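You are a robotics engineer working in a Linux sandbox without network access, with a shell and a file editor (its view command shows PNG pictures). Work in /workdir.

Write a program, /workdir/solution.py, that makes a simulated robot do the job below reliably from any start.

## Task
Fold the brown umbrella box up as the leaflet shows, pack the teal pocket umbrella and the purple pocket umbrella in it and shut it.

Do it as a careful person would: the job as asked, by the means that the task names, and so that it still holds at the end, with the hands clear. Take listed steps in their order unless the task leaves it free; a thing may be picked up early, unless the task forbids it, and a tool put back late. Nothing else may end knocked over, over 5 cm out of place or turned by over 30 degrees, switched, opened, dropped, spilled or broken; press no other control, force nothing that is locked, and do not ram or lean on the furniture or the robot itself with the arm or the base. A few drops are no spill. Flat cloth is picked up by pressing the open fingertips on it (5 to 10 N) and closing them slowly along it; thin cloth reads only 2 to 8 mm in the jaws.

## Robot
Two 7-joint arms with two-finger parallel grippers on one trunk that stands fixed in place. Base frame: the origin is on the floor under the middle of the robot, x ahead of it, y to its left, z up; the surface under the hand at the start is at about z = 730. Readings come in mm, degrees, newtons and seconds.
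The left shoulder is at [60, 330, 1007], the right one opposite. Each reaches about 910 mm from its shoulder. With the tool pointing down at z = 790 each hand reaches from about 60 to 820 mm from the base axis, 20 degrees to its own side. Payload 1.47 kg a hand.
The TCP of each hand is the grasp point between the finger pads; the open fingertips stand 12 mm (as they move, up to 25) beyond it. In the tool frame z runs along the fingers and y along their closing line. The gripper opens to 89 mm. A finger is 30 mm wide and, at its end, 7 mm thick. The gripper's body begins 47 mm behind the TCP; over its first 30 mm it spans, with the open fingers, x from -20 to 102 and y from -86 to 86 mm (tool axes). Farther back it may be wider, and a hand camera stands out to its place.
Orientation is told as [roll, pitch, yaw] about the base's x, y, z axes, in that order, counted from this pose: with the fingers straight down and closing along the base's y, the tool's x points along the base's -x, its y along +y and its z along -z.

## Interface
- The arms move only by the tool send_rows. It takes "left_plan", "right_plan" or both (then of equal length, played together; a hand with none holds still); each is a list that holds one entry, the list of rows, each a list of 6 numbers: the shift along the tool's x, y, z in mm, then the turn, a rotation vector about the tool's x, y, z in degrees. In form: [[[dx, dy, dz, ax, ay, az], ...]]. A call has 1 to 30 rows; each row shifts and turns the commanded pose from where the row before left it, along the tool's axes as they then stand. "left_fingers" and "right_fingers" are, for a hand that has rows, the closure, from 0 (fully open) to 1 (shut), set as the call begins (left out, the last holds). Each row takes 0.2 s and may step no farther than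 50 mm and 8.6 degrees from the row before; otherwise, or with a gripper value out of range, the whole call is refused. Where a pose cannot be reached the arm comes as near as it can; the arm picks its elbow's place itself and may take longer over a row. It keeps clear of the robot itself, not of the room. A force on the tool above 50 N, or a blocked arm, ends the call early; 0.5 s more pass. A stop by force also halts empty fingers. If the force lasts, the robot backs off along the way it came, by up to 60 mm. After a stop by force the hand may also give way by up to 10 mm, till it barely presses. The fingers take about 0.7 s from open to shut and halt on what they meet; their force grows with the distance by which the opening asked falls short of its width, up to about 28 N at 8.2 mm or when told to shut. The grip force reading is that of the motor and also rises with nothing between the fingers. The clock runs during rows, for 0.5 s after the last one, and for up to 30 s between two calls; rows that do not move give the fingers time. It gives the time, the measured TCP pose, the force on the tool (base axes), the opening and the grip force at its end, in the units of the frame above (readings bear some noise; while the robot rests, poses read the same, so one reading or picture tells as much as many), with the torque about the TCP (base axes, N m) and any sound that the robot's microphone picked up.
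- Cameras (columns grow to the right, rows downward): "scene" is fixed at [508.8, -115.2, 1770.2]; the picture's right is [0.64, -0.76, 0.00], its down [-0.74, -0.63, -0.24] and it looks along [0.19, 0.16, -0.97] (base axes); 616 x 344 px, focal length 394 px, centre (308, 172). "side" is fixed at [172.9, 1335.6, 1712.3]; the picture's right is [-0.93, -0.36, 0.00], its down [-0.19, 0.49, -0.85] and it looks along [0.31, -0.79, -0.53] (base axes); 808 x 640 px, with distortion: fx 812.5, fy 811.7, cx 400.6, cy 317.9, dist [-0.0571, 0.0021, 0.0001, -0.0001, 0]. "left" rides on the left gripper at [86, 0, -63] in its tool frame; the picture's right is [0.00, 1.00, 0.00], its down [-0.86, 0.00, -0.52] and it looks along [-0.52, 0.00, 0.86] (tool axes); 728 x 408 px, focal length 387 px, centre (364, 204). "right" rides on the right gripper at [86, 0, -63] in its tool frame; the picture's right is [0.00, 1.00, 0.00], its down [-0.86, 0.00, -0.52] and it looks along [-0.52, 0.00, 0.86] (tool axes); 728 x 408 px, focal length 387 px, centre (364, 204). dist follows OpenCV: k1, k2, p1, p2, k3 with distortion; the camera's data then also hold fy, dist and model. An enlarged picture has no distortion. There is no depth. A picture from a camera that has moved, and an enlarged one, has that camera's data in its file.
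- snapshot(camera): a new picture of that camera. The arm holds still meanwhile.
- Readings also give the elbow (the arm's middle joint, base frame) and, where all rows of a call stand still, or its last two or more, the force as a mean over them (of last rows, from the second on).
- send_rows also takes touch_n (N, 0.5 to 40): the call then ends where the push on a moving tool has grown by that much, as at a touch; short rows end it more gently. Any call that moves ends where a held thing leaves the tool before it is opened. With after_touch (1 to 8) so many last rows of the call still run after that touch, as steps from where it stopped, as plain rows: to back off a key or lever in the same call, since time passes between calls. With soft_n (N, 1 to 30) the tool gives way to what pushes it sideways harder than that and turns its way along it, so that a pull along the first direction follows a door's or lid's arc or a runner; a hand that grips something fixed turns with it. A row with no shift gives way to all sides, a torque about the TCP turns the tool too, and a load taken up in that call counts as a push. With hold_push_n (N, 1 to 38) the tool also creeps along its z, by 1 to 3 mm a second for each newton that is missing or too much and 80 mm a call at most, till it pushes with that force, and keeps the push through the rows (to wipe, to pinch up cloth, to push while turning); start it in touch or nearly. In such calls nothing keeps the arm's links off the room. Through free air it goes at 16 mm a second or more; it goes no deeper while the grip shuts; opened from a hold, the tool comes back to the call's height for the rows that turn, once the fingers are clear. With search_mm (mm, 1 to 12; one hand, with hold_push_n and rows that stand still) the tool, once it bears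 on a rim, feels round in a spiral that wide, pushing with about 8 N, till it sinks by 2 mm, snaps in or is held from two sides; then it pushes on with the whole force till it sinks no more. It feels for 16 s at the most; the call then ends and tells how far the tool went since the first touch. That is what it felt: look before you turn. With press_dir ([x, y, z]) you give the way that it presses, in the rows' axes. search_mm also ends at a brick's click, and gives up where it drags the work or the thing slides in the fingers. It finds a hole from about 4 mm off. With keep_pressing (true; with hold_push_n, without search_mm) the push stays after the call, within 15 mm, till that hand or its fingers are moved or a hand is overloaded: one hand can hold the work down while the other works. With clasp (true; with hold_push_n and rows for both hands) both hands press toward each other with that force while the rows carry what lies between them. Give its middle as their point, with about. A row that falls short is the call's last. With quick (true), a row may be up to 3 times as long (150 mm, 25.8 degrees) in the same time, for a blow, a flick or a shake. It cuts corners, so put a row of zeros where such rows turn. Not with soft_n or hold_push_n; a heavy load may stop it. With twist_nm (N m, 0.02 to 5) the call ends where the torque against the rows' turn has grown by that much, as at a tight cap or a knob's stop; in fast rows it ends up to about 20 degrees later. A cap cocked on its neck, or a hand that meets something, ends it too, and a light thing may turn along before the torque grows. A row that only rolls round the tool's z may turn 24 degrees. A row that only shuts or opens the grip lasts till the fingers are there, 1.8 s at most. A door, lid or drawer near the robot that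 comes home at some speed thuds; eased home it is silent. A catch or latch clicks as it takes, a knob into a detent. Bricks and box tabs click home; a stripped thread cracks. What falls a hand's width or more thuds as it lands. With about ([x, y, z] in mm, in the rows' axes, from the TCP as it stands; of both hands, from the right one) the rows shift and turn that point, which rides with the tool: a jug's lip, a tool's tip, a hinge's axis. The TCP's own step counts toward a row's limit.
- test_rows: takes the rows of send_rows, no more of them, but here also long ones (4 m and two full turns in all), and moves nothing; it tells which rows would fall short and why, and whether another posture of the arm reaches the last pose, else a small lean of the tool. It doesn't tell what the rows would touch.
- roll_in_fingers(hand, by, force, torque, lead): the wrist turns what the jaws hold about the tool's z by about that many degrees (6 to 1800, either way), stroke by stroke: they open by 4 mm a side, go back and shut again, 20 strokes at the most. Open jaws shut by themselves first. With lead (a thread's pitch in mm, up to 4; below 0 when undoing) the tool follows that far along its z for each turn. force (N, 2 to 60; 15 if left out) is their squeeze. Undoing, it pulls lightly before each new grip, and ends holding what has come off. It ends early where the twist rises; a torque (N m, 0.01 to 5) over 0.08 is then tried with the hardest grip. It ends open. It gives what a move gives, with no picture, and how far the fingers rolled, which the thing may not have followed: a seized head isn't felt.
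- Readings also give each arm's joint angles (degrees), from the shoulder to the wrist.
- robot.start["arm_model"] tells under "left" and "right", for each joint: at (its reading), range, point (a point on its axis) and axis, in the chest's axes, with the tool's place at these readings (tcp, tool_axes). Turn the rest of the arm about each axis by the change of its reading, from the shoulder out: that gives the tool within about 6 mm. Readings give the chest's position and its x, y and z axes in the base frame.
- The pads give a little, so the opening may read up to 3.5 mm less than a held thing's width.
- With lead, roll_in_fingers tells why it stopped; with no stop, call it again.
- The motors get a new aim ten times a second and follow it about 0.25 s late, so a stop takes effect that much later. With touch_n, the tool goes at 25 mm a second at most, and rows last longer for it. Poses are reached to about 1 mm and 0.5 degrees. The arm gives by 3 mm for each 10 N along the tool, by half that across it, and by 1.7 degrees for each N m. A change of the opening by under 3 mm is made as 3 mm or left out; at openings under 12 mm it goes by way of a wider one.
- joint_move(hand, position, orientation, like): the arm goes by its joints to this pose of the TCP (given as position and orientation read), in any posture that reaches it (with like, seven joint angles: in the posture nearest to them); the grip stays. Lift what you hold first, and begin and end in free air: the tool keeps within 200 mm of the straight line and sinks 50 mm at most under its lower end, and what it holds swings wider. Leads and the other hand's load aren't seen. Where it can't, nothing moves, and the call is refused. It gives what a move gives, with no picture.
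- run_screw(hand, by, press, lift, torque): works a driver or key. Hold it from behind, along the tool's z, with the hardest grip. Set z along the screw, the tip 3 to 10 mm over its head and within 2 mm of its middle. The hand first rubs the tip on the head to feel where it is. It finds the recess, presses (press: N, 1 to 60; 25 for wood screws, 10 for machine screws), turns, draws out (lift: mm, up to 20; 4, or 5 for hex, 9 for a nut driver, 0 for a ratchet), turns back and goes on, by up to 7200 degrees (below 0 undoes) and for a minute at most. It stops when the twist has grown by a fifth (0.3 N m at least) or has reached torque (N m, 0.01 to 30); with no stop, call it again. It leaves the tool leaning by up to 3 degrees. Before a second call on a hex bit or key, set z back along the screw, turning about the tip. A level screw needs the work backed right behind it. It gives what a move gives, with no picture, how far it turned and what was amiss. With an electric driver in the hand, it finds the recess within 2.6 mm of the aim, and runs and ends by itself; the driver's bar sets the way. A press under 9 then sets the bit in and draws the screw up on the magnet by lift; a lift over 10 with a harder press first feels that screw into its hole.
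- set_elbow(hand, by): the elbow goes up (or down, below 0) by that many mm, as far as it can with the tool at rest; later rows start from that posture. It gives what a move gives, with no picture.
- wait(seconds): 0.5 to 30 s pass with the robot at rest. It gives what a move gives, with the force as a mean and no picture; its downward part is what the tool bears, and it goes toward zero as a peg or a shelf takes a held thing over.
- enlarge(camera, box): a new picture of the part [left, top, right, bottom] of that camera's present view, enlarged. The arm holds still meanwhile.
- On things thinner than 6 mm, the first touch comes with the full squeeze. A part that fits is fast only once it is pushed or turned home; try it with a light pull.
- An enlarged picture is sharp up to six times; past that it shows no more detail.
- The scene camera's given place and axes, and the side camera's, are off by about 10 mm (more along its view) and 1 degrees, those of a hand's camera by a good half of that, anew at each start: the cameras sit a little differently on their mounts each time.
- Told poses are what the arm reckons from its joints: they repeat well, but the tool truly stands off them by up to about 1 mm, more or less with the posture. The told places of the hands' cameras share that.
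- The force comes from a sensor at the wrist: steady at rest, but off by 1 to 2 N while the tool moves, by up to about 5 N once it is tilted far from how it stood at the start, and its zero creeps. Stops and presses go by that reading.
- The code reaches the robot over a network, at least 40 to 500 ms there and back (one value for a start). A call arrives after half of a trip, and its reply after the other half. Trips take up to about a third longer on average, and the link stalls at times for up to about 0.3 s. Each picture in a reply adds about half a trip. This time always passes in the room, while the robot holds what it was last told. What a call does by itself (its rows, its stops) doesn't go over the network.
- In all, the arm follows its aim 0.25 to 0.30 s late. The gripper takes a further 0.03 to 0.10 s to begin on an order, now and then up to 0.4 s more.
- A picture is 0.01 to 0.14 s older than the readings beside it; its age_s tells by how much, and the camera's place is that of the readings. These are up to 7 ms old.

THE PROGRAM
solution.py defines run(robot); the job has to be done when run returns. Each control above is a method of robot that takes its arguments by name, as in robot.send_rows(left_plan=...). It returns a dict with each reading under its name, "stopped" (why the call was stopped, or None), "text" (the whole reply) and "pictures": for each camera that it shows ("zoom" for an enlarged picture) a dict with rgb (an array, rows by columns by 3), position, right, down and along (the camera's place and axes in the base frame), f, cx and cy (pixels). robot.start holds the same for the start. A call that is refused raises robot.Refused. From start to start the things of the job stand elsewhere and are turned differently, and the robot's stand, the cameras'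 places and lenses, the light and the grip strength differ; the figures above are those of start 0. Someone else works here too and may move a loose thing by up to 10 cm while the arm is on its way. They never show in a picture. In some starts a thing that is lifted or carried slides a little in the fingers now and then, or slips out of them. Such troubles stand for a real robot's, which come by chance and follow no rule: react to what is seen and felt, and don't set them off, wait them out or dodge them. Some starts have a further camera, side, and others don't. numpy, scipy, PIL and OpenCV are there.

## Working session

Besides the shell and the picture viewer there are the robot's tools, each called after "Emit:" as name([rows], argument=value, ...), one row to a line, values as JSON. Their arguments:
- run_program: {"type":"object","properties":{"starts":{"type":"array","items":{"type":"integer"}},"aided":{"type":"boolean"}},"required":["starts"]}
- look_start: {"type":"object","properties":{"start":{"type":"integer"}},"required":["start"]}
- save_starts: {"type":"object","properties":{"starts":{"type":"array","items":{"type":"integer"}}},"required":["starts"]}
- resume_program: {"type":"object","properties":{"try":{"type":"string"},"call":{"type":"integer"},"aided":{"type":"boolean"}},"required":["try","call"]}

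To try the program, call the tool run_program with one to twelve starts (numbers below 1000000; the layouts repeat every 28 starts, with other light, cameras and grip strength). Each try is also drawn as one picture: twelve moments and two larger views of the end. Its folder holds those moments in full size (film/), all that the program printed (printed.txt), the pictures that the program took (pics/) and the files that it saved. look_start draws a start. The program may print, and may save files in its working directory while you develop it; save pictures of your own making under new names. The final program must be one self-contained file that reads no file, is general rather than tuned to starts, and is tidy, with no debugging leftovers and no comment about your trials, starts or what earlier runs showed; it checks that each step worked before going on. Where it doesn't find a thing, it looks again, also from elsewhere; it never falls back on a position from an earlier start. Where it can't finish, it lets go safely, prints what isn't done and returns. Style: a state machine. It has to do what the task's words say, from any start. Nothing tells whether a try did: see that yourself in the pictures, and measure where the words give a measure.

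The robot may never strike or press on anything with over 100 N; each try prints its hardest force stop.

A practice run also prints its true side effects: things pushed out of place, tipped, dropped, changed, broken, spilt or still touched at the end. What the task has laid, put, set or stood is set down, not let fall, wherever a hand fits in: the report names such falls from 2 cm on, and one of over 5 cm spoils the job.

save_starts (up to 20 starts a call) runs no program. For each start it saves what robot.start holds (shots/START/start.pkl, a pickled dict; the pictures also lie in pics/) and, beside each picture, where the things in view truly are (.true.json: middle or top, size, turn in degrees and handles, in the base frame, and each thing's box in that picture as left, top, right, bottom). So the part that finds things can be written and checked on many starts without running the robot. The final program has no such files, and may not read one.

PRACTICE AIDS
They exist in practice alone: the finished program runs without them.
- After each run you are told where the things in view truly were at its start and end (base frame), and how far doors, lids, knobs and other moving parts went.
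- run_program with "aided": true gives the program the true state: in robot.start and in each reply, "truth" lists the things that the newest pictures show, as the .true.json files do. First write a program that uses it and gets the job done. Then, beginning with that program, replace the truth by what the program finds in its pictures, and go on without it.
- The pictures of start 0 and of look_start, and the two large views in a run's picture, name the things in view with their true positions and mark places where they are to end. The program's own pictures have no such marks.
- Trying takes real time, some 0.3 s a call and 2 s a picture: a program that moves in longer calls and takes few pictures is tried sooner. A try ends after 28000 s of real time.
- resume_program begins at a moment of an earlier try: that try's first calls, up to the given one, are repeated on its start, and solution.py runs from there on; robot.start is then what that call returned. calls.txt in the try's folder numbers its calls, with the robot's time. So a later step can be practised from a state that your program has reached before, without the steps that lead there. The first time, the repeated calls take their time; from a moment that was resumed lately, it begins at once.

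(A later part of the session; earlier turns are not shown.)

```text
truly, at the end (base frame, mm): brown umbrella box middle [469.0, 101.0, 731.0], turned 180.0 degrees; teal pocket umbrella middle [469.0, 119.0, 747.0], turned -90.0 degrees; brown umbrella box inside top [469.0, 99.0, 733.0], turned 180.0 degrees; purple pocket umbrella middle [469.0, 65.0, 747.0], turned -90.0 degrees; brown umbrella box wall top middle [469.0, 164.0, 775.0], turned to 84.8 degrees (shut 90.0, open 0.0); brown umbrella box lid flap middle [469.0, 156.0, 756.0], turned to 86.2 degrees (shut 90.0, open 0.0); brown umbrella box front wall middle [469.0, 168.0, 753.0], turned to 89.3 degrees (shut 90.0, open 0.0); brown umbrella box inner wall middle [469.0, 161.0, 754.0], turned to 94.2 degrees (shut 90.0, open 0.0); brown umbrella box lid middle [469.0, 94.0, 774.0], turned to 93.3 degrees (shut 90.0, open 0.0); brown umbrella box right front ear middle [395.0, 164.0, 753.0], turned to 89.5 degrees (shut 90.0, open 0.0); brown umbrella box left front ear middle [544.0, 164.0, 753.0], turned to 89.5 degrees (shut 90.0, open 0.0); brown umbrella box right lid wing middle [371.0, 96.0, 758.0], turned to 87.4 degrees (shut 90.0, open 0.0); brown umbrella box left lid wing middle [567.0, 96.0, 758.0], turned to 87.3 degrees (shut 90.0, open 0.0); brown umbrella box right side middle [368.0, 101.0, 753.0], turned to 89.4 degrees (shut 90.0, open 0.0); brown umbrella box left side middle [571.0, 101.0, 753.0], turned to 89.2 degrees (shut 90.0, open 0.0); brown umbrella box back wall middle [469.0, 33.0, 753.0], turned to 87.1 degrees (shut 90.0, open 0.0)
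truly, parts that move: brown umbrella box left front ear turns from 90 (shut) to 0 (open) degrees: -0 at the start, -17.4 to 133.3 on the way, 89.5 at the end; brown umbrella box left side turns from 90 (shut) to 0 (open) degrees: 0 at the start, 0 to 142.2 on the way, 89.2 at the end; brown umbrella box right front ear turns from 90 (shut) to 0 (open) degrees: -0 at the start, -14.9 to 134.2 on the way, 89.5 at the end; brown umbrella box wall top turns from 90 (shut) to 0 (open) degrees: -0 at the start, -0 to 97.5 on the way, 84.8 at the end; brown umbrella box front wall turns from 90 (shut) to 0 (open) degrees: -0 at the start, -0 to 90.7 on the way, 89.3 at the end; brown umbrella box inner wall turns from 90 (shut) to 0 (open) degrees: 0 at the start, 0 to 108.8 on the way, 94.2 at the end; brown umbrella box right side turns from 90 (shut) to 0 (open) degrees: 0 at the start, 0 to 141.5 on the way, 89.4 at the end; brown umbrella box left back ear turns from 90 (shut) to 0 (open) degrees: 0 at the start, -17.3 to 154 on the way, 84.5 at the end

start 2103: the program ran to its end; ended at 668 s after 331 calls; force stops 0; side effects: none; picture: runs/046_start2103/film.png
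truly, at the start (base frame, mm): brown umbrella box middle [583.0, -110.0, 731.0], turned -54.0 degrees; teal pocket umbrella middle [597.0, 174.0, 744.0], turned -89.0 degrees; brown umbrella box inside top [584.0, -109.0, 733.0], turned -54.0 degrees; purple pocket umbrella middle [608.0, -343.0, 744.0], turned -53.0 degrees; brown umbrella box left side middle [511.0, -10.0, 731.0], turned to 0.0 degrees (shut 90.0, open 0.0); brown umbrella box left back ear middle [583.0, 41.0, 731.0], turned to 0.0 degrees (shut 90.0, open 0.0); brown umbrella box inner wall middle [471.0, -190.0, 731.0], turned to 0.0 degrees (shut 90.0, open 0.0); brown umbrella box left front ear middle [438.0, -62.0, 731.0], turned to -0.0 degrees (shut 90.0, open 0.0); brown umbrella box wall top middle [491.0, -176.0, 731.0], turned to -0.0 degrees (shut 90.0, open 0.0); brown umbrella box right front ear middle [581.0, -262.0, 731.0], turned to -0.0 degrees (shut 90.0, open 0.0); brown umbrella box front wall middle [511.0, -161.0, 731.0], turned to -0.0 degrees (shut 90.0, open 0.0); brown umbrella box left lid wing middle [659.0, 83.0, 731.0], turned to 0.0 degrees (shut 90.0, open 0.0); brown umbrella box right side middle [655.0, -210.0, 731.0], turned to 0.0 degrees (shut 90.0, open 0.0); brown umbrella box back wall middle [655.0, -59.0, 731.0], turned to -0.0 degrees (shut 90.0, open 0.0); brown umbrella box lid middle [722.0, -10.0, 731.0], turned to -0.0 degrees (shut 90.0, open 0.0); brown umbrella box right back ear middle [726.0, -159.0, 731.0], turned to 0.0 degrees (shut 90.0, open 0.0)
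truly, at the end (base frame, mm): brown umbrella box middle [518.0, 58.0, 731.0], turned 180.0 degrees; teal pocket umbrella middle [517.0, 77.0, 747.0], turned -91.0 degrees; brown umbrella box inside top [518.0, 57.0, 733.0], turned 180.0 degrees; purple pocket umbrella middle [519.0, 22.0, 747.0], turned -90.0 degrees; brown umbrella box wall top middle [519.0, 122.0, 775.0], turned to 83.7 degrees (shut 90.0, open 0.0); brown umbrella box lid flap middle [518.0, 114.0, 756.0], turned to 86.6 degrees (shut 90.0, open 0.0); brown umbrella box front wall middle [519.0, 125.0, 753.0], turned to 89.3 degrees (shut 90.0, open 0.0); brown umbrella box inner wall middle [518.0, 118.0, 754.0], turned to 95.3 degrees (shut 90.0, open 0.0); brown umbrella box lid middle [518.0, 51.0, 774.0], turned to 93.0 degrees (shut 90.0, open 0.0); brown umbrella box right front ear middle [444.0, 122.0, 753.0], turned to 89.5 degrees (shut 90.0, open 0.0); brown umbrella box left front ear middle [593.0, 121.0, 753.0], turned to 89.5 degrees (shut 90.0, open 0.0); brown umbrella box right lid wing middle [420.0, 55.0, 758.0], turned to 87.4 degrees (shut 90.0, open 0.0); brown umbrella box left lid wing middle [616.0, 53.0, 758.0], turned to 87.3 degrees (shut 90.0, open 0.0); brown umbrella box right side middle [416.0, 59.0, 753.0], turned to 89.5 degrees (shut 90.0, open 0.0); brown umbrella box left side middle [620.0, 58.0, 753.0], turned to 89.1 degrees (shut 90.0, open 0.0); brown umbrella box back wall middle [518.0, -9.0, 753.0], turned to 87.4 degrees (shut 90.0, open 0.0)
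truly, parts that move: brown umbrella box left side turns from 90 (shut) to 0 (open) degrees: 0 at the start, 0 to 139.7 on the way, 89.1 at the end; brown umbrella box left back ear turns from 90 (shut) to 0 (open) degrees: 0 at the start, -11.1 to 155 on the way, 84.5 at the end; brown umbrella box inner wall turns from 90 (shut) to 0 (open) degrees: 0 at the start, 0 to 111 on the way, 95.3 at the end; brown umbrella box left front ear turns from 90 (shut) to 0 (open) degrees: -0 at the start, -11.1 to 133.7 on the way, 89.5 at the end; brown umbrella box wall top turns from 90 (shut) to 0 (open) degrees: -0 at the start, -0 to 96.6 on the way, 83.7 at the end; brown umbrella box right front ear turns from 90 (shut) to 0 (open) degrees: -0 at the start, -14.6 to 133.3 on the way, 89.5 at the end; brown umbrella box front wall turns from 90 (shut) to 0 (open) degrees: -0 at the start, -0 to 90.6 on the way, 89.3 at the end; brown umbrella box left lid wing turns from 90 (shut) to 0 (open) degrees: 0 at the start, 0 to 142.3 on the way, 87.3 at the end

start 2104: the program ran to its end; ended at 629 s after 316 calls; force stops 0; side effects: none; picture: runs/046_start2104/film.png
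truly, at the start (base frame, mm): brown umbrella box middle [538.0, -46.0, 731.0], turned -114.0 degrees; teal pocket umbrella middle [576.0, 233.0, 744.0], turned -92.0 degrees; brown umbrella box inside top [540.0, -47.0, 733.0], turned -114.0 degrees; purple pocket umbrella middle [554.0, -288.0, 744.0], turned -88.0 degrees; brown umbrella box left front ear middle [505.0, 103.0, 731.0], turned to -0.0 degrees (shut 90.0, open 0.0); brown umbrella box inner wall middle [412.0, 9.0, 731.0], turned to 0.0 degrees (shut 90.0, open 0.0); brown umbrella box wall top middle [435.0, -1.0, 731.0], turned to -0.0 degrees (shut 90.0, open 0.0); brown umbrella box right side middle [488.0, -159.0, 731.0], turned to 0.0 degrees (shut 90.0, open 0.0); brown umbrella box front wall middle [457.0, -11.0, 731.0], turned to -0.0 degrees (shut 90.0, open 0.0); brown umbrella box left side middle [588.0, 66.0, 731.0], turned to 0.0 degrees (shut 90.0, open 0.0); brown umbrella box right front ear middle [406.0, -122.0, 731.0], turned to -0.0 degrees (shut 90.0, open 0.0); brown umbrella box right back ear middle [569.0, -194.0, 731.0], turned to 0.0 degrees (shut 90.0, open 0.0); brown umbrella box right lid wing middle [652.0, -220.0, 731.0], turned to 0.0 degrees (shut 90.0, open 0.0); brown umbrella box left back ear middle [668.0, 31.0, 731.0], turned to 0.0 degrees (shut 90.0, open 0.0); brown umbrella box back wall middle [619.0, -82.0, 731.0], turned to -0.0 degrees (shut 90.0, open 0.0); brown umbrella box lid middle [695.0, -116.0, 731.0], turned to -0.0 degrees (shut 90.0, open 0.0)
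truly, at the end (base frame, mm): brown umbrella box middle [470.0, 102.0, 731.0], turned 180.0 degrees; teal pocket umbrella middle [469.0, 121.0, 747.0], turned -90.0 degrees; brown umbrella box inside top [470.0, 100.0, 733.0], turned 180.0 degrees; purple pocket umbrella middle [469.0, 66.0, 747.0], turned -90.0 degrees; brown umbrella box wall top middle [471.0, 165.0, 775.0], turned to 85.7 degrees (shut 90.0, open 0.0); brown umbrella box front wall middle [471.0, 169.0, 753.0], turned to 89.3 degrees (shut 90.0, open 0.0); brown umbrella box inner wall middle [471.0, 161.0, 754.0], turned to 93.3 degrees (shut 90.0, open 0.0); brown umbrella box lid flap middle [471.0, 157.0, 755.0], turned to 85.5 degrees (shut 90.0, open 0.0); brown umbrella box lid middle [470.0, 95.0, 773.0], turned to 94.0 degrees (shut 90.0, open 0.0); brown umbrella box right front ear middle [396.0, 165.0, 753.0], turned to 89.5 degrees (shut 90.0, open 0.0); brown umbrella box left front ear middle [545.0, 165.0, 753.0], turned to 89.5 degrees (shut 90.0, open 0.0); brown umbrella box right lid wing middle [373.0, 97.0, 757.0], turned to 87.4 degrees (shut 90.0, open 0.0); brown umbrella box left lid wing middle [568.0, 97.0, 757.0], turned to 87.4 degrees (shut 90.0, open 0.0); brown umbrella box right side middle [369.0, 102.0, 753.0], turned to 89.4 degrees (shut 90.0, open 0.0); brown umbrella box left side middle [572.0, 102.0, 753.0], turned to 89.3 degrees (shut 90.0, open 0.0); brown umbrella box back wall middle [470.0, 34.0, 753.0], turned to 87.1 degrees (shut 90.0, open 0.0)
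truly, parts that move: brown umbrella box left front ear turns from 90 (shut) to 0 (open) degrees: -0 at the start, -14.7 to 133.9 on the way, 89.5 at the end; brown umbrella box inner wall turns from 90 (shut) to 0 (open) degrees: 0 at the start, 0 to 107.5 on the way, 93.3 at the end; brown umbrella box wall top turns from 90 (shut) to 0 (open) degrees: -0 at the start, -0 to 97.7 on the way, 85.7 at the end; brown umbrella box right side turns from 90 (shut) to 0 (open) degrees: 0 at the start, 0 to 142.6 on the way, 89.4 at the end; brown umbrella box front wall turns from 90 (shut) to 0 (open) degrees: -0 at the start, -0 to 90.6 on the way, 89.3 at the end; brown umbrella box left side turns from 90 (shut) to 0 (open) degrees: 0 at the start, 0 to 141.4 on the way, 89.3 at the end; brown umbrella box right front ear turns from 90 (shut) to 0 (open) degrees: -0 at the start, -18.4 to 134.4 on the way, 89.5 at the end; brown umbrella box right back ear turns from 90 (shut) to 0 (open) degrees: 0 at the start, -18.4 to 155.7 on the way, 85.2 at the end

start 2105: the program ran to its end; ended at 612 s after 317 calls; force stops 0; side effects: none; picture: runs/046_start2105/film.png
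truly, at the start (base frame, mm): brown umbrella box middle [566.0, -5.0, 731.0], turned -75.0 degrees; teal pocket umbrella middle [543.0, 222.0, 744.0], turned -74.0 degrees; brown umbrella box inside top [568.0, -4.0, 733.0], turned -75.0 degrees; purple pocket umbrella middle [564.0, -322.0, 744.0], turned -102.0 degrees; brown umbrella box left front ear middle [447.0, 91.0, 731.0], turned to -0.0 degrees (shut 90.0, open 0.0); brown umbrella box left side middle [535.0, 114.0, 731.0], turned to 0.0 degrees (shut 90.0, open 0.0); brown umbrella box left back ear middle [619.0, 137.0, 731.0], turned to 0.0 degrees (shut 90.0, open 0.0); brown umbrella box front wall middle [481.0, -27.0, 731.0], turned to -0.0 degrees (shut 90.0, open 0.0); brown umbrella box right front ear middle [511.0, -147.0, 731.0], turned to -0.0 degrees (shut 90.0, open 0.0); brown umbrella box wall top middle [457.0, -34.0, 731.0], turned to -0.0 degrees (shut 90.0, open 0.0); brown umbrella box inner wall middle [433.0, -40.0, 731.0], turned to 0.0 degrees (shut 90.0, open 0.0); brown umbrella box left lid wing middle [705.0, 149.0, 731.0], turned to 0.0 degrees (shut 90.0, open 0.0); brown umbrella box back wall middle [652.0, 18.0, 731.0], turned to -0.0 degrees (shut 90.0, open 0.0); brown umbrella box right side middle [598.0, -124.0, 731.0], turned to 0.0 degrees (shut 90.0, open 0.0); brown umbrella box lid middle [732.0, 39.0, 731.0], turned to -0.0 degrees (shut 90.0, open 0.0); brown umbrella box right back ear middle [682.0, -101.0, 731.0], turned to 0.0 degrees (shut 90.0, open 0.0)
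truly, at the end (base frame, mm): brown umbrella box middle [469.0, 67.0, 731.0], turned -180.0 degrees; teal pocket umbrella middle [469.0, 89.0, 747.0], turned -90.0 degrees; brown umbrella box inside top [469.0, 66.0, 733.0], turned -180.0 degrees; purple pocket umbrella middle [467.0, 29.0, 747.0], turned -90.0 degrees; brown umbrella box wall top middle [469.0, 131.0, 775.0], turned to 85.1 degrees (shut 90.0, open 0.0); brown umbrella box lid flap middle [469.0, 122.0, 757.0], turned to 86.3 degrees (shut 90.0, open 0.0); brown umbrella box front wall middle [469.0, 134.0, 753.0], turned to 89.3 degrees (shut 90.0, open 0.0); brown umbrella box inner wall middle [469.0, 127.0, 754.0], turned to 93.9 degrees (shut 90.0, open 0.0); brown umbrella box lid middle [469.0, 60.0, 774.0], turned to 93.1 degrees (shut 90.0, open 0.0); brown umbrella box left front ear middle [544.0, 131.0, 753.0], turned to 89.5 degrees (shut 90.0, open 0.0); brown umbrella box right front ear middle [394.0, 130.0, 753.0], turned to 89.5 degrees (shut 90.0, open 0.0); brown umbrella box left lid wing middle [567.0, 63.0, 758.0], turned to 87.3 degrees (shut 90.0, open 0.0); brown umbrella box right lid wing middle [371.0, 62.0, 758.0], turned to 87.4 degrees (shut 90.0, open 0.0); brown umbrella box left side middle [571.0, 68.0, 753.0], turned to 89.1 degrees (shut 90.0, open 0.0); brown umbrella box right side middle [367.0, 67.0, 753.0], turned to 89.5 degrees (shut 90.0, open 0.0); brown umbrella box back wall middle [469.0, 0.0, 753.0], turned to 87.0 degrees (shut 90.0, open 0.0)
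truly, parts that move: brown umbrella box left front ear turns from 90 (shut) to 0 (open) degrees: -0 at the start, -14.7 to 134.1 on the way, 89.5 at the end; brown umbrella box left side turns from 90 (shut) to 0 (open) degrees: 0 at the start, 0 to 141.4 on the way, 89.1 at the end; brown umbrella box left back ear turns from 90 (shut) to 0 (open) degrees: 0 at the start, -14.6 to 153.7 on the way, 84.5 at the end; brown umbrella box front wall turns from 90 (shut) to 0 (open) degrees: -0 at the start, -0 to 90.7 on the way, 89.3 at the end; brown umbrella box right front ear turns from 90 (shut) to 0 (open) degrees: -0 at the start, -20 to 133.5 on the way, 89.5 at the end; brown umbrella box wall top turns from 90 (shut) to 0 (open) degrees: -0 at the start, -0 to 97.7 on the way, 85.1 at the end; brown umbrella box inner wall turns from 90 (shut) to 0 (open) degrees: 0 at the start, 0 to 108.6 on the way, 93.9 at the end; brown umbrella box left lid wing turns from 90 (shut) to 0 (open) degrees: 0 at the start, 0 to 144.7 on the way, 87.3 at the end

start 2106: the program ran to its end; ended at 714 s after 317 calls; force stops 0; side effects: none; picture: runs/046_start2106/film.png
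truly, at the start (base frame, mm): brown umbrella box middle [475.0, 56.0, 731.0], turned -90.0 degrees; teal pocket umbrella middle [526.0, 321.0, 744.0], turned -71.0 degrees; brown umbrella box inside top [476.0, 56.0, 733.0], turned -90.0 degrees; purple pocket umbrella middle [518.0, -217.0, 744.0], turned -91.0 degrees; brown umbrella box left side middle [475.0, 180.0, 731.0], turned to 0.0 degrees (shut 90.0, open 0.0); brown umbrella box left front ear middle [385.0, 180.0, 731.0], turned to -0.0 degrees (shut 90.0, open 0.0); brown umbrella box right side middle [474.0, -67.0, 731.0], turned to 0.0 degrees (shut 90.0, open 0.0); brown umbrella box right front ear middle [384.0, -66.0, 731.0], turned to -0.0 degrees (shut 90.0, open 0.0); brown umbrella box left back ear middle [563.0, 179.0, 731.0], turned to 0.0 degrees (shut 90.0, open 0.0); brown umbrella box right back ear middle [561.0, -67.0, 731.0], turned to 0.0 degrees (shut 90.0, open 0.0); brown umbrella box front wall middle [386.0, 57.0, 731.0], turned to -0.0 degrees (shut 90.0, open 0.0); brown umbrella box left lid wing middle [649.0, 168.0, 731.0], turned to 0.0 degrees (shut 90.0, open 0.0); brown umbrella box wall top middle [361.0, 57.0, 731.0], turned to -0.0 degrees (shut 90.0, open 0.0); brown umbrella box back wall middle [563.0, 56.0, 731.0], turned to -0.0 degrees (shut 90.0, open 0.0); brown umbrella box inner wall middle [337.0, 57.0, 731.0], turned to 0.0 degrees (shut 90.0, open 0.0); brown umbrella box right lid wing middle [648.0, -58.0, 731.0], turned to 0.0 degrees (shut 90.0, open 0.0)
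truly, at the end (base frame, mm): brown umbrella box middle [419.0, -84.0, 731.0], turned 0.0 degrees; teal pocket umbrella middle [417.0, -48.0, 747.0], turned -90.0 degrees; brown umbrella box inside top [419.0, -82.0, 733.0], turned 0.0 degrees; purple pocket umbrella middle [421.0, -104.0, 747.0], turned -90.0 degrees; brown umbrella box wall top middle [420.0, -147.0, 775.0], turned to 85.5 degrees (shut 90.0, open 0.0); brown umbrella box lid flap middle [420.0, -139.0, 757.0], turned to 86.2 degrees (shut 90.0, open 0.0); brown umbrella box front wall middle [420.0, -151.0, 753.0], turned to 89.3 degrees (shut 90.0, open 0.0); brown umbrella box inner wall middle [420.0, -143.0, 754.0], turned to 93.5 degrees (shut 90.0, open 0.0); brown umbrella box lid middle [419.0, -77.0, 774.0], turned to 93.3 degrees (shut 90.0, open 0.0); brown umbrella box left front ear middle [345.0, -148.0, 753.0], turned to 89.5 degrees (shut 90.0, open 0.0); brown umbrella box right front ear middle [494.0, -147.0, 753.0], turned to 89.5 degrees (shut 90.0, open 0.0); brown umbrella box left lid wing middle [322.0, -80.0, 758.0], turned to 87.3 degrees (shut 90.0, open 0.0); brown umbrella box right lid wing middle [517.0, -78.0, 758.0], turned to 87.4 degrees (shut 90.0, open 0.0); brown umbrella box left side middle [318.0, -84.0, 753.0], turned to 89.1 degrees (shut 90.0, open 0.0); brown umbrella box right side middle [521.0, -83.0, 753.0], turned to 89.5 degrees (shut 90.0, open 0.0); brown umbrella box back wall middle [419.0, -16.0, 753.0], turned to 87.0 degrees (shut 90.0, open 0.0)
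truly, parts that move: brown umbrella box left side turns from 90 (shut) to 0 (open) degrees: 0 at the start, 0 to 140.9 on the way, 89.1 at the end; brown umbrella box left front ear turns from 90 (shut) to 0 (open) degrees: -0 at the start, -13.7 to 136.8 on the way, 89.5 at the end; brown umbrella box right side turns from 90 (shut) to 0 (open) degrees: 0 at the start, 0 to 142 on the way, 89.5 at the end; brown umbrella box right front ear turns from 90 (shut) to 0 (open) degrees: -0 at the start, -17 to 135.6 on the way, 89.5 at the end; brown umbrella box left back ear turns from 90 (shut) to 0 (open) degrees: 0 at the start, -13.7 to 153.4 on the way, 84.5 at the end; brown umbrella box right back ear turns from 90 (shut) to 0 (open) degrees: 0 at the start, -16.9 to 154 on the way, 85.3 at the end; brown umbrella box front wall turns from 90 (shut) to 0 (open) degrees: -0 at the start, -0 to 90.6 on the way, 89.3 at the end; brown umbrella box left lid wing turns from 90 (shut) to 0 (open) degrees: 0 at the start, 0 to 143.3 on the way, 87.3 at the end

start 2107: the program ran to its end; ended at 615 s after 317 calls; force stops 0; side effects: none; picture: runs/046_start2107/film.png
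truly, at the start (base frame, mm): brown umbrella box middle [524.0, 27.0, 731.0], turned -90.0 degrees; teal pocket umbrella middle [567.0, 292.0, 744.0], turned -108.0 degrees; brown umbrella box inside top [525.0, 27.0, 733.0], turned -90.0 degrees; purple pocket umbrella middle [567.0, -252.0, 744.0], turned -113.0 degrees; brown umbrella box left front ear middle [434.0, 151.0, 731.0], turned to -0.0 degrees (shut 90.0, open 0.0); brown umbrella box left side middle [524.0, 151.0, 731.0], turned to 0.0 degrees (shut 90.0, open 0.0); brown umbrella box left back ear middle [612.0, 150.0, 731.0], turned to 0.0 degrees (shut 90.0, open 0.0); brown umbrella box right front ear middle [433.0, -95.0, 731.0], turned to -0.0 degrees (shut 90.0, open 0.0); brown umbrella box right side middle [523.0, -96.0, 731.0], turned to 0.0 degrees (shut 90.0, open 0.0); brown umbrella box front wall middle [435.0, 28.0, 731.0], turned to -0.0 degrees (shut 90.0, open 0.0); brown umbrella box wall top middle [411.0, 28.0, 731.0], turned to -0.0 degrees (shut 90.0, open 0.0); brown umbrella box inner wall middle [386.0, 28.0, 731.0], turned to 0.0 degrees (shut 90.0, open 0.0); brown umbrella box right back ear middle [611.0, -96.0, 731.0], turned to 0.0 degrees (shut 90.0, open 0.0); brown umbrella box left lid wing middle [698.0, 140.0, 731.0], turned to 0.0 degrees (shut 90.0, open 0.0); brown umbrella box back wall middle [612.0, 27.0, 731.0], turned to -0.0 degrees (shut 90.0, open 0.0); brown umbrella box lid middle [695.0, 27.0, 731.0], turned to -0.0 degrees (shut 90.0, open 0.0)
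truly, at the end (base frame, mm): brown umbrella box middle [470.0, -93.0, 731.0], turned 0.0 degrees; teal pocket umbrella middle [470.0, -56.0, 747.0], turned -90.0 degrees; brown umbrella box inside top [470.0, -91.0, 733.0], turned 0.0 degrees; purple pocket umbrella middle [470.0, -114.0, 747.0], turned -90.0 degrees; brown umbrella box wall top middle [471.0, -156.0, 775.0], turned to 87.3 degrees (shut 90.0, open 0.0); brown umbrella box front wall middle [471.0, -160.0, 753.0], turned to 89.3 degrees (shut 90.0, open 0.0); brown umbrella box lid flap middle [471.0, -149.0, 755.0], turned to 87.3 degrees (shut 90.0, open 0.0); brown umbrella box inner wall middle [471.0, -153.0, 754.0], turned to 91.7 degrees (shut 90.0, open 0.0); brown umbrella box lid middle [470.0, -87.0, 774.0], turned to 92.5 degrees (shut 90.0, open 0.0); brown umbrella box right front ear middle [545.0, -156.0, 753.0], turned to 89.5 degrees (shut 90.0, open 0.0); brown umbrella box left front ear middle [396.0, -157.0, 753.0], turned to 89.5 degrees (shut 90.0, open 0.0); brown umbrella box right lid wing middle [568.0, -89.0, 757.0], turned to 87.4 degrees (shut 90.0, open 0.0); brown umbrella box left lid wing middle [373.0, -90.0, 757.0], turned to 87.4 degrees (shut 90.0, open 0.0); brown umbrella box right side middle [572.0, -92.0, 753.0], turned to 89.4 degrees (shut 90.0, open 0.0); brown umbrella box left side middle [369.0, -93.0, 753.0], turned to 89.2 degrees (shut 90.0, open 0.0); brown umbrella box back wall middle [470.0, -26.0, 753.0], turned to 88.4 degrees (shut 90.0, open 0.0)
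truly, parts that move: brown umbrella box left front ear turns from 90 (shut) to 0 (open) degrees: -0 at the start, -17.1 to 134.6 on the way, 89.5 at the end; brown umbrella box left side turns from 90 (shut) to 0 (open) degrees: 0 at the start, 0 to 142.1 on the way, 89.2 at the end; brown umbrella box left back ear turns from 90 (shut) to 0 (open) degrees: 0 at the start, -17.1 to 153.5 on the way, 84.5 at the end; brown umbrella box right front ear turns from 90 (shut) to 0 (open) degrees: -0 at the start, -17.2 to 134.9 on the way, 89.5 at the end; brown umbrella box right side turns from 90 (shut) to 0 (open) degrees: 0 at the start, 0 to 142.1 on the way, 89.4 at the end; brown umbrella box front wall turns from 90 (shut) to 0 (open) degrees: -0 at the start, -0 to 90.7 on the way, 89.3 at the end; brown umbrella box wall top turns from 90 (shut) to 0 (open) degrees: -0 at the start, -0 to 97.7 on the way, 87.3 at the end; brown umbrella box inner wall turns from 90 (shut) to 0 (open) degrees: 0 at the start, 0 to 108 on the way, 91.7 at the end

start 2108: the program ran to its end; ended at 625 s after 317 calls; force stops 0; side effects: none; picture: runs/046_start2108/film.png
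truly, at the start (base frame, mm): brown umbrella box middle [554.0, 61.0, 731.0], turned -65.0 degrees; teal pocket umbrella middle [538.0, 333.0, 744.0], turned -116.0 degrees; brown umbrella box inside top [556.0, 62.0, 733.0], turned -65.0 degrees; purple pocket umbrella middle [538.0, -188.0, 744.0], turned -91.0 degrees; brown umbrella box right front ear middle [523.0, -88.0, 731.0], turned to -0.0 degrees (shut 90.0, open 0.0); brown umbrella box left side middle [503.0, 173.0, 731.0], turned to 0.0 degrees (shut 90.0, open 0.0); brown umbrella box left front ear middle [421.0, 135.0, 731.0], turned to -0.0 degrees (shut 90.0, open 0.0); brown umbrella box left back ear middle [582.0, 209.0, 731.0], turned to 0.0 degrees (shut 90.0, open 0.0); brown umbrella box right side middle [606.0, -51.0, 731.0], turned to 0.0 degrees (shut 90.0, open 0.0); brown umbrella box inner wall middle [429.0, 4.0, 731.0], turned to 0.0 degrees (shut 90.0, open 0.0); brown umbrella box wall top middle [451.0, 14.0, 731.0], turned to -0.0 degrees (shut 90.0, open 0.0); brown umbrella box front wall middle [474.0, 24.0, 731.0], turned to -0.0 degrees (shut 90.0, open 0.0); brown umbrella box left lid wing middle [665.0, 236.0, 731.0], turned to 0.0 degrees (shut 90.0, open 0.0); brown umbrella box right back ear middle [685.0, -14.0, 731.0], turned to 0.0 degrees (shut 90.0, open 0.0); brown umbrella box back wall middle [634.0, 98.0, 731.0], turned to -0.0 degrees (shut 90.0, open 0.0); brown umbrella box lid middle [710.0, 133.0, 731.0], turned to -0.0 degrees (shut 90.0, open 0.0)
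truly, at the end (base frame, mm): brown umbrella box middle [469.0, -54.0, 731.0], turned 0.0 degrees; teal pocket umbrella middle [466.0, -16.0, 747.0], turned -90.0 degrees; brown umbrella box inside top [469.0, -52.0, 733.0], turned 0.0 degrees; purple pocket umbrella middle [467.0, -75.0, 747.0], turned -90.0 degrees; brown umbrella box wall top middle [469.0, -117.0, 775.0], turned to 86.4 degrees (shut 90.0, open 0.0); brown umbrella box front wall middle [469.0, -121.0, 753.0], turned to 89.3 degrees (shut 90.0, open 0.0); brown umbrella box inner wall middle [469.0, -113.0, 754.0], turned to 92.6 degrees (shut 90.0, open 0.0); brown umbrella box lid flap middle [469.0, -109.0, 754.0], turned to 85.3 degrees (shut 90.0, open 0.0); brown umbrella box lid middle [469.0, -47.0, 773.0], turned to 94.2 degrees (shut 90.0, open 0.0); brown umbrella box left front ear middle [394.0, -117.0, 753.0], turned to 89.5 degrees (shut 90.0, open 0.0); brown umbrella box right front ear middle [543.0, -118.0, 753.0], turned to 89.5 degrees (shut 90.0, open 0.0); brown umbrella box left lid wing middle [372.0, -48.0, 757.0], turned to 87.4 degrees (shut 90.0, open 0.0); brown umbrella box right lid wing middle [567.0, -49.0, 757.0], turned to 87.4 degrees (shut 90.0, open 0.0); brown umbrella box left side middle [367.0, -53.0, 753.0], turned to 89.4 degrees (shut 90.0, open 0.0); brown umbrella box right side middle [571.0, -54.0, 753.0], turned to 89.4 degrees (shut 90.0, open 0.0); brown umbrella box back wall middle [470.0, 14.0, 753.0], turned to 87.1 degrees (shut 90.0, open 0.0)
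truly, parts that move: brown umbrella box right front ear turns from 90 (shut) to 0 (open) degrees: -0 at the start, -18 to 133.8 on the way, 89.5 at the end; brown umbrella box left side turns from 90 (shut) to 0 (open) degrees: 0 at the start, 0 to 142.1 on the way, 89.4 at the end; brown umbrella box left front ear turns from 90 (shut) to 0 (open) degrees: -0 at the start, -17.3 to 135.4 on the way, 89.5 at the end; brown umbrella box left back ear turns from 90 (shut) to 0 (open) degrees: 0 at the start, -17.2 to 154 on the way, 84.5 at the end; brown umbrella box right side turns from 90 (shut) to 0 (open) degrees: 0 at the start, 0 to 142.4 on the way, 89.4 at the end; brown umbrella box inner wall turns from 90 (shut) to 0 (open) degrees: 0 at the start, 0 to 109.3 on the way, 92.6 at the end; brown umbrella box wall top turns from 90 (shut) to 0 (open) degrees: -0 at the start, -0 to 97.9 on the way, 86.4 at the end; brown umbrella box front wall turns from 90 (shut) to 0 (open) degrees: -0 at the start, -0 to 90.7 on the way, 89.3 at the end

start 2109: the program ran to its end; ended at 608 s after 316 calls; force stops 0; side effects: none; picture: runs/046_start2109/film.png
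truly, at the start (base frame, mm): brown umbrella box middle [514.0, -11.0, 731.0], turned -117.0 degrees; teal pocket umbrella middle [545.0, 259.0, 744.0], turned -122.0 degrees; brown umbrella box inside top [515.0, -12.0, 733.0], turned -117.0 degrees; purple pocket umbrella middle [487.0, -304.0, 744.0], turned -98.0 degrees; brown umbrella box left front ear middle [490.0, 139.0, 731.0], turned to -0.0 degrees (shut 90.0, open 0.0); brown umbrella box left side middle [570.0, 98.0, 731.0], turned to 0.0 degrees (shut 90.0, open 0.0); brown umbrella box inner wall middle [391.0, 52.0, 731.0], turned to 0.0 degrees (shut 90.0, open 0.0); brown umbrella box wall top middle [413.0, 40.0, 731.0], turned to -0.0 degrees (shut 90.0, open 0.0); brown umbrella box front wall middle [435.0, 29.0, 731.0], turned to -0.0 degrees (shut 90.0, open 0.0); brown umbrella box right side middle [457.0, -121.0, 731.0], turned to 0.0 degrees (shut 90.0, open 0.0); brown umbrella box right back ear middle [535.0, -161.0, 731.0], turned to 0.0 degrees (shut 90.0, open 0.0); brown umbrella box right front ear middle [377.0, -79.0, 731.0], turned to -0.0 degrees (shut 90.0, open 0.0); brown umbrella box left back ear middle [648.0, 58.0, 731.0], turned to 0.0 degrees (shut 90.0, open 0.0); brown umbrella box right lid wing middle [616.0, -192.0, 731.0], turned to 0.0 degrees (shut 90.0, open 0.0); brown umbrella box back wall middle [592.0, -52.0, 731.0], turned to -0.0 degrees (shut 90.0, open 0.0); brown umbrella box lid middle [666.0, -90.0, 731.0], turned to -0.0 degrees (shut 90.0, open 0.0)
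truly, at the end (base frame, mm): brown umbrella box middle [420.0, 88.0, 731.0], turned -180.0 degrees; teal pocket umbrella middle [418.0, 107.0, 747.0], turned -89.0 degrees; brown umbrella box inside top [420.0, 86.0, 733.0], turned -180.0 degrees; purple pocket umbrella middle [418.0, 53.0, 747.0], turned -90.0 degrees; brown umbrella box wall top middle [420.0, 151.0, 775.0], turned to 86.3 degrees (shut 90.0, open 0.0); brown umbrella box front wall middle [420.0, 155.0, 753.0], turned to 89.3 degrees (shut 90.0, open 0.0); brown umbrella box lid flap middle [420.0, 143.0, 756.0], turned to 85.8 degrees (shut 90.0, open 0.0); brown umbrella box inner wall middle [420.0, 148.0, 754.0], turned to 92.7 degrees (shut 90.0, open 0.0); brown umbrella box lid middle [420.0, 81.0, 774.0], turned to 93.7 degrees (shut 90.0, open 0.0); brown umbrella box right front ear middle [345.0, 151.0, 753.0], turned to 89.5 degrees (shut 90.0, open 0.0); brown umbrella box left front ear middle [494.0, 152.0, 753.0], turned to 89.5 degrees (shut 90.0, open 0.0); brown umbrella box right lid wing middle [322.0, 83.0, 758.0], turned to 87.5 degrees (shut 90.0, open 0.0); brown umbrella box left lid wing middle [518.0, 84.0, 758.0], turned to 87.4 degrees (shut 90.0, open 0.0); brown umbrella box right side middle [318.0, 87.0, 753.0], turned to 89.7 degrees (shut 90.0, open 0.0); brown umbrella box left side middle [522.0, 89.0, 753.0], turned to 89.2 degrees (shut 90.0, open 0.0); brown umbrella box back wall middle [420.0, 20.0, 753.0], turned to 87.1 degrees (shut 90.0, open 0.0)
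truly, parts that move: brown umbrella box left front ear turns from 90 (shut) to 0 (open) degrees: -0 at the start, -16.4 to 132.1 on the way, 89.5 at the end; brown umbrella box left side turns from 90 (shut) to 0 (open) degrees: 0 at the start, 0 to 141.8 on the way, 89.2 at the end; brown umbrella box inner wall turns from 90 (shut) to 0 (open) degrees: 0 at the start, 0 to 108.4 on the way, 92.7 at the end; brown umbrella box wall top turns from 90 (shut) to 0 (open) degrees: -0 at the start, -0 to 97.5 on the way, 86.3 at the end; brown umbrella box front wall turns from 90 (shut) to 0 (open) degrees: -0 at the start, -0 to 90.7 on the way, 89.3 at the end; brown umbrella box right side turns from 90 (shut) to 0 (open) degrees: 0 at the start, 0 to 140.9 on the way, 89.7 at the end; brown umbrella box right back ear turns from 90 (shut) to 0 (open) degrees: 0 at the start, -13.7 to 154.9 on the way, 85.5 at the end; brown umbrella box right front ear turns from 90 (shut) to 0 (open) degrees: -0 at the start, -13.7 to 135.2 on the way, 89.5 at the end

start 2110: the program ran to its end; ended at 703 s after 316 calls; force stops 0; side effects: none; picture: runs/046_start2110/film.png
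truly, at the start (base frame, mm): brown umbrella box middle [580.0, 53.0, 731.0], turned -105.0 degrees; teal pocket umbrella middle [577.0, 314.0, 744.0], turned -76.0 degrees; brown umbrella box inside top [581.0, 53.0, 733.0], turned -105.0 degrees; purple pocket umbrella middle [556.0, -214.0, 744.0], turned -105.0 degrees; brown umbrella box right side middle [549.0, -66.0, 731.0], turned to 0.0 degrees (shut 90.0, open 0.0); brown umbrella box right front ear middle [461.0, -43.0, 731.0], turned to -0.0 degrees (shut 90.0, open 0.0); brown umbrella box right back ear middle [633.0, -88.0, 731.0], turned to 0.0 degrees (shut 90.0, open 0.0); brown umbrella box right lid wing middle [719.0, -100.0, 731.0], turned to 0.0 degrees (shut 90.0, open 0.0); brown umbrella box front wall middle [494.0, 76.0, 731.0], turned to -0.0 degrees (shut 90.0, open 0.0); brown umbrella box wall top middle [470.0, 82.0, 731.0], turned to -0.0 degrees (shut 90.0, open 0.0); brown umbrella box inner wall middle [447.0, 88.0, 731.0], turned to 0.0 degrees (shut 90.0, open 0.0); brown umbrella box left front ear middle [524.0, 195.0, 731.0], turned to -0.0 degrees (shut 90.0, open 0.0); brown umbrella box back wall middle [665.0, 31.0, 731.0], turned to -0.0 degrees (shut 90.0, open 0.0); brown umbrella box left side middle [611.0, 172.0, 731.0], turned to 0.0 degrees (shut 90.0, open 0.0); brown umbrella box lid middle [745.0, 10.0, 731.0], turned to -0.0 degrees (shut 90.0, open 0.0); brown umbrella box left back ear middle [696.0, 150.0, 731.0], turned to 0.0 degrees (shut 90.0, open 0.0)
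truly, at the end (base frame, mm): brown umbrella box middle [471.0, -67.0, 731.0], turned 1.0 degrees; teal pocket umbrella middle [465.0, -32.0, 747.0], turned -89.0 degrees; brown umbrella box inside top [471.0, -65.0, 733.0], turned 1.0 degrees; purple pocket umbrella middle [471.0, -86.0, 747.0], turned -89.0 degrees; brown umbrella box wall top middle [471.0, -131.0, 775.0], turned to 86.3 degrees (shut 90.0, open 0.0); brown umbrella box front wall middle [471.0, -134.0, 753.0], turned to 89.3 degrees (shut 90.0, open 0.0); brown umbrella box lid flap middle [471.0, -122.0, 755.0], turned to 85.7 degrees (shut 90.0, open 0.0); brown umbrella box inner wall middle [471.0, -127.0, 754.0], turned to 92.8 degrees (shut 90.0, open 0.0); brown umbrella box lid middle [471.0, -60.0, 773.0], turned to 93.8 degrees (shut 90.0, open 0.0); brown umbrella box right front ear middle [546.0, -130.0, 753.0], turned to 89.5 degrees (shut 90.0, open 0.0); brown umbrella box left front ear middle [397.0, -131.0, 753.0], turned to 89.5 degrees (shut 90.0, open 0.0); brown umbrella box right lid wing middle [568.0, -61.0, 757.0], turned to 87.4 degrees (shut 90.0, open 0.0); brown umbrella box left lid wing middle [373.0, -63.0, 757.0], turned to 87.4 degrees (shut 90.0, open 0.0); brown umbrella box right side middle [572.0, -66.0, 753.0], turned to 89.4 degrees (shut 90.0, open 0.0); brown umbrella box left side middle [369.0, -68.0, 753.0], turned to 89.3 degrees (shut 90.0, open 0.0); brown umbrella box back wall middle [470.0, 1.0, 753.0], turned to 87.1 degrees (shut 90.0, open 0.0)
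truly, parts that move: brown umbrella box right side turns from 90 (shut) to 0 (open) degrees: 0 at the start, 0 to 143.3 on the way, 89.4 at the end; brown umbrella box right front ear turns from 90 (shut) to 0 (open) degrees: -0 at the start, -20.7 to 137 on the way, 89.5 at the end; brown umbrella box right back ear turns from 90 (shut) to 0 (open) degrees: 0 at the start, -20.6 to 154.3 on the way, 85.3 at the end; brown umbrella box right lid wing turns from 90 (shut) to 0 (open) degrees: 0 at the start, 0 to 145.1 on the way, 87.4 at the end; brown umbrella box front wall turns from 90 (shut) to 0 (open) degrees: -0 at the start, -0 to 90.6 on the way, 89.3 at the end; brown umbrella box wall top turns from 90 (shut) to 0 (open) degrees: -0 at the start, -0 to 97.6 on the way, 86.3 at the end; brown umbrella box inner wall turns from 90 (shut) to 0 (open) degrees: 0 at the start, 0 to 111.1 on the way, 92.8 at the end; brown umbrella box left front ear turns from 90 (shut) to 0 (open) degrees: -0 at the start, -19.7 to 133.7 on the way, 89.5 at the end

start 2111: the program ran to its end; ended at 634 s after 327 calls; force stops 0; side effects: none; picture: runs/046_start2111/film.png
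truly, at the start (base frame, mm): brown umbrella box middle [572.0, -109.0, 731.0], turned -85.0 degrees; teal pocket umbrella middle [573.0, 170.0, 744.0], turned -119.0 degrees; brown umbrella box inside top [574.0, -109.0, 733.0], turned -85.0 degrees; purple pocket umbrella middle [567.0, -362.0, 744.0], turned -100.0 degrees; brown umbrella box right front ear middle [493.0, -240.0, 731.0], turned to -0.0 degrees (shut 90.0, open 0.0); brown umbrella box right side middle [583.0, -232.0, 731.0], turned to 0.0 degrees (shut 90.0, open 0.0); brown umbrella box left front ear middle [471.0, 5.0, 731.0], turned to -0.0 degrees (shut 90.0, open 0.0); brown umbrella box left side middle [561.0, 13.0, 731.0], turned to 0.0 degrees (shut 90.0, open 0.0); brown umbrella box right back ear middle [670.0, -224.0, 731.0], turned to 0.0 degrees (shut 90.0, open 0.0); brown umbrella box wall top middle [459.0, -120.0, 731.0], turned to -0.0 degrees (shut 90.0, open 0.0); brown umbrella box front wall middle [484.0, -117.0, 731.0], turned to -0.0 degrees (shut 90.0, open 0.0); brown umbrella box inner wall middle [435.0, -122.0, 731.0], turned to 0.0 degrees (shut 90.0, open 0.0); brown umbrella box left back ear middle [648.0, 21.0, 731.0], turned to 0.0 degrees (shut 90.0, open 0.0); brown umbrella box back wall middle [660.0, -101.0, 731.0], turned to -0.0 degrees (shut 90.0, open 0.0); brown umbrella box right lid wing middle [755.0, -206.0, 731.0], turned to 0.0 degrees (shut 90.0, open 0.0); brown umbrella box left lid wing middle [735.0, 19.0, 731.0], turned to 0.0 degrees (shut 90.0, open 0.0)
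truly, at the end (base frame, mm): brown umbrella box middle [473.0, 2.0, 731.0], turned -179.0 degrees; teal pocket umbrella middle [472.0, 24.0, 747.0], turned -89.0 degrees; brown umbrella box inside top [473.0, 1.0, 733.0], turned -179.0 degrees; purple pocket umbrella middle [473.0, -36.0, 747.0], turned -89.0 degrees; brown umbrella box wall top middle [472.0, 66.0, 775.0], turned to 85.7 degrees (shut 90.0, open 0.0); brown umbrella box lid flap middle [472.0, 57.0, 757.0], turned to 86.5 degrees (shut 90.0, open 0.0); brown umbrella box front wall middle [472.0, 69.0, 753.0], turned to 89.3 degrees (shut 90.0, open 0.0); brown umbrella box inner wall middle [472.0, 62.0, 754.0], turned to 93.3 degrees (shut 90.0, open 0.0); brown umbrella box lid middle [473.0, -5.0, 774.0], turned to 93.0 degrees (shut 90.0, open 0.0); brown umbrella box left front ear middle [547.0, 67.0, 753.0], turned to 89.5 degrees (shut 90.0, open 0.0); brown umbrella box right front ear middle [397.0, 65.0, 753.0], turned to 89.5 degrees (shut 90.0, open 0.0); brown umbrella box left lid wing middle [571.0, -1.0, 758.0], turned to 87.3 degrees (shut 90.0, open 0.0); brown umbrella box right lid wing middle [375.0, -3.0, 758.0], turned to 87.3 degrees (shut 90.0, open 0.0); brown umbrella box left side middle [575.0, 4.0, 753.0], turned to 89.1 degrees (shut 90.0, open 0.0); brown umbrella box right side middle [371.0, 1.0, 753.0], turned to 89.1 degrees (shut 90.0, open 0.0); brown umbrella box back wall middle [474.0, -65.0, 753.0], turned to 87.0 degrees (shut 90.0, open 0.0)
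truly, parts that move: brown umbrella box right front ear turns from 90 (shut) to 0 (open) degrees: -0 at the start, -13.2 to 134.8 on the way, 89.5 at the end; brown umbrella box right side turns from 90 (shut) to 0 (open) degrees: 0 at the start, 0 to 140.7 on the way, 89.1 at the end; brown umbrella box left front ear turns from 90 (shut) to 0 (open) degrees: -0 at the start, -15.7 to 134.8 on the way, 89.5 at the end; brown umbrella box left side turns from 90 (shut) to 0 (open) degrees: 0 at the start, 0 to 141.6 on the way, 89.1 at the end; brown umbrella box right back ear turns from 90 (shut) to 0 (open) degrees: 0 at the start, -13.2 to 154 on the way, 89.5 at the end; brown umbrella box wall top turns from 90 (shut) to 0 (open) degrees: -0 at the start, -0 to 97.1 on the way, 85.7 at the end; brown umbrella box front wall turns from 90 (shut) to 0 (open) degrees: -0 at the start, -0 to 90.6 on the way, 89.3 at the end; brown umbrella box inner wall turns from 90 (shut) to 0 (open) degrees: 0 at the start, 0 to 107.9 on the way, 93.3 at the end
shut: the wings did not go in
```

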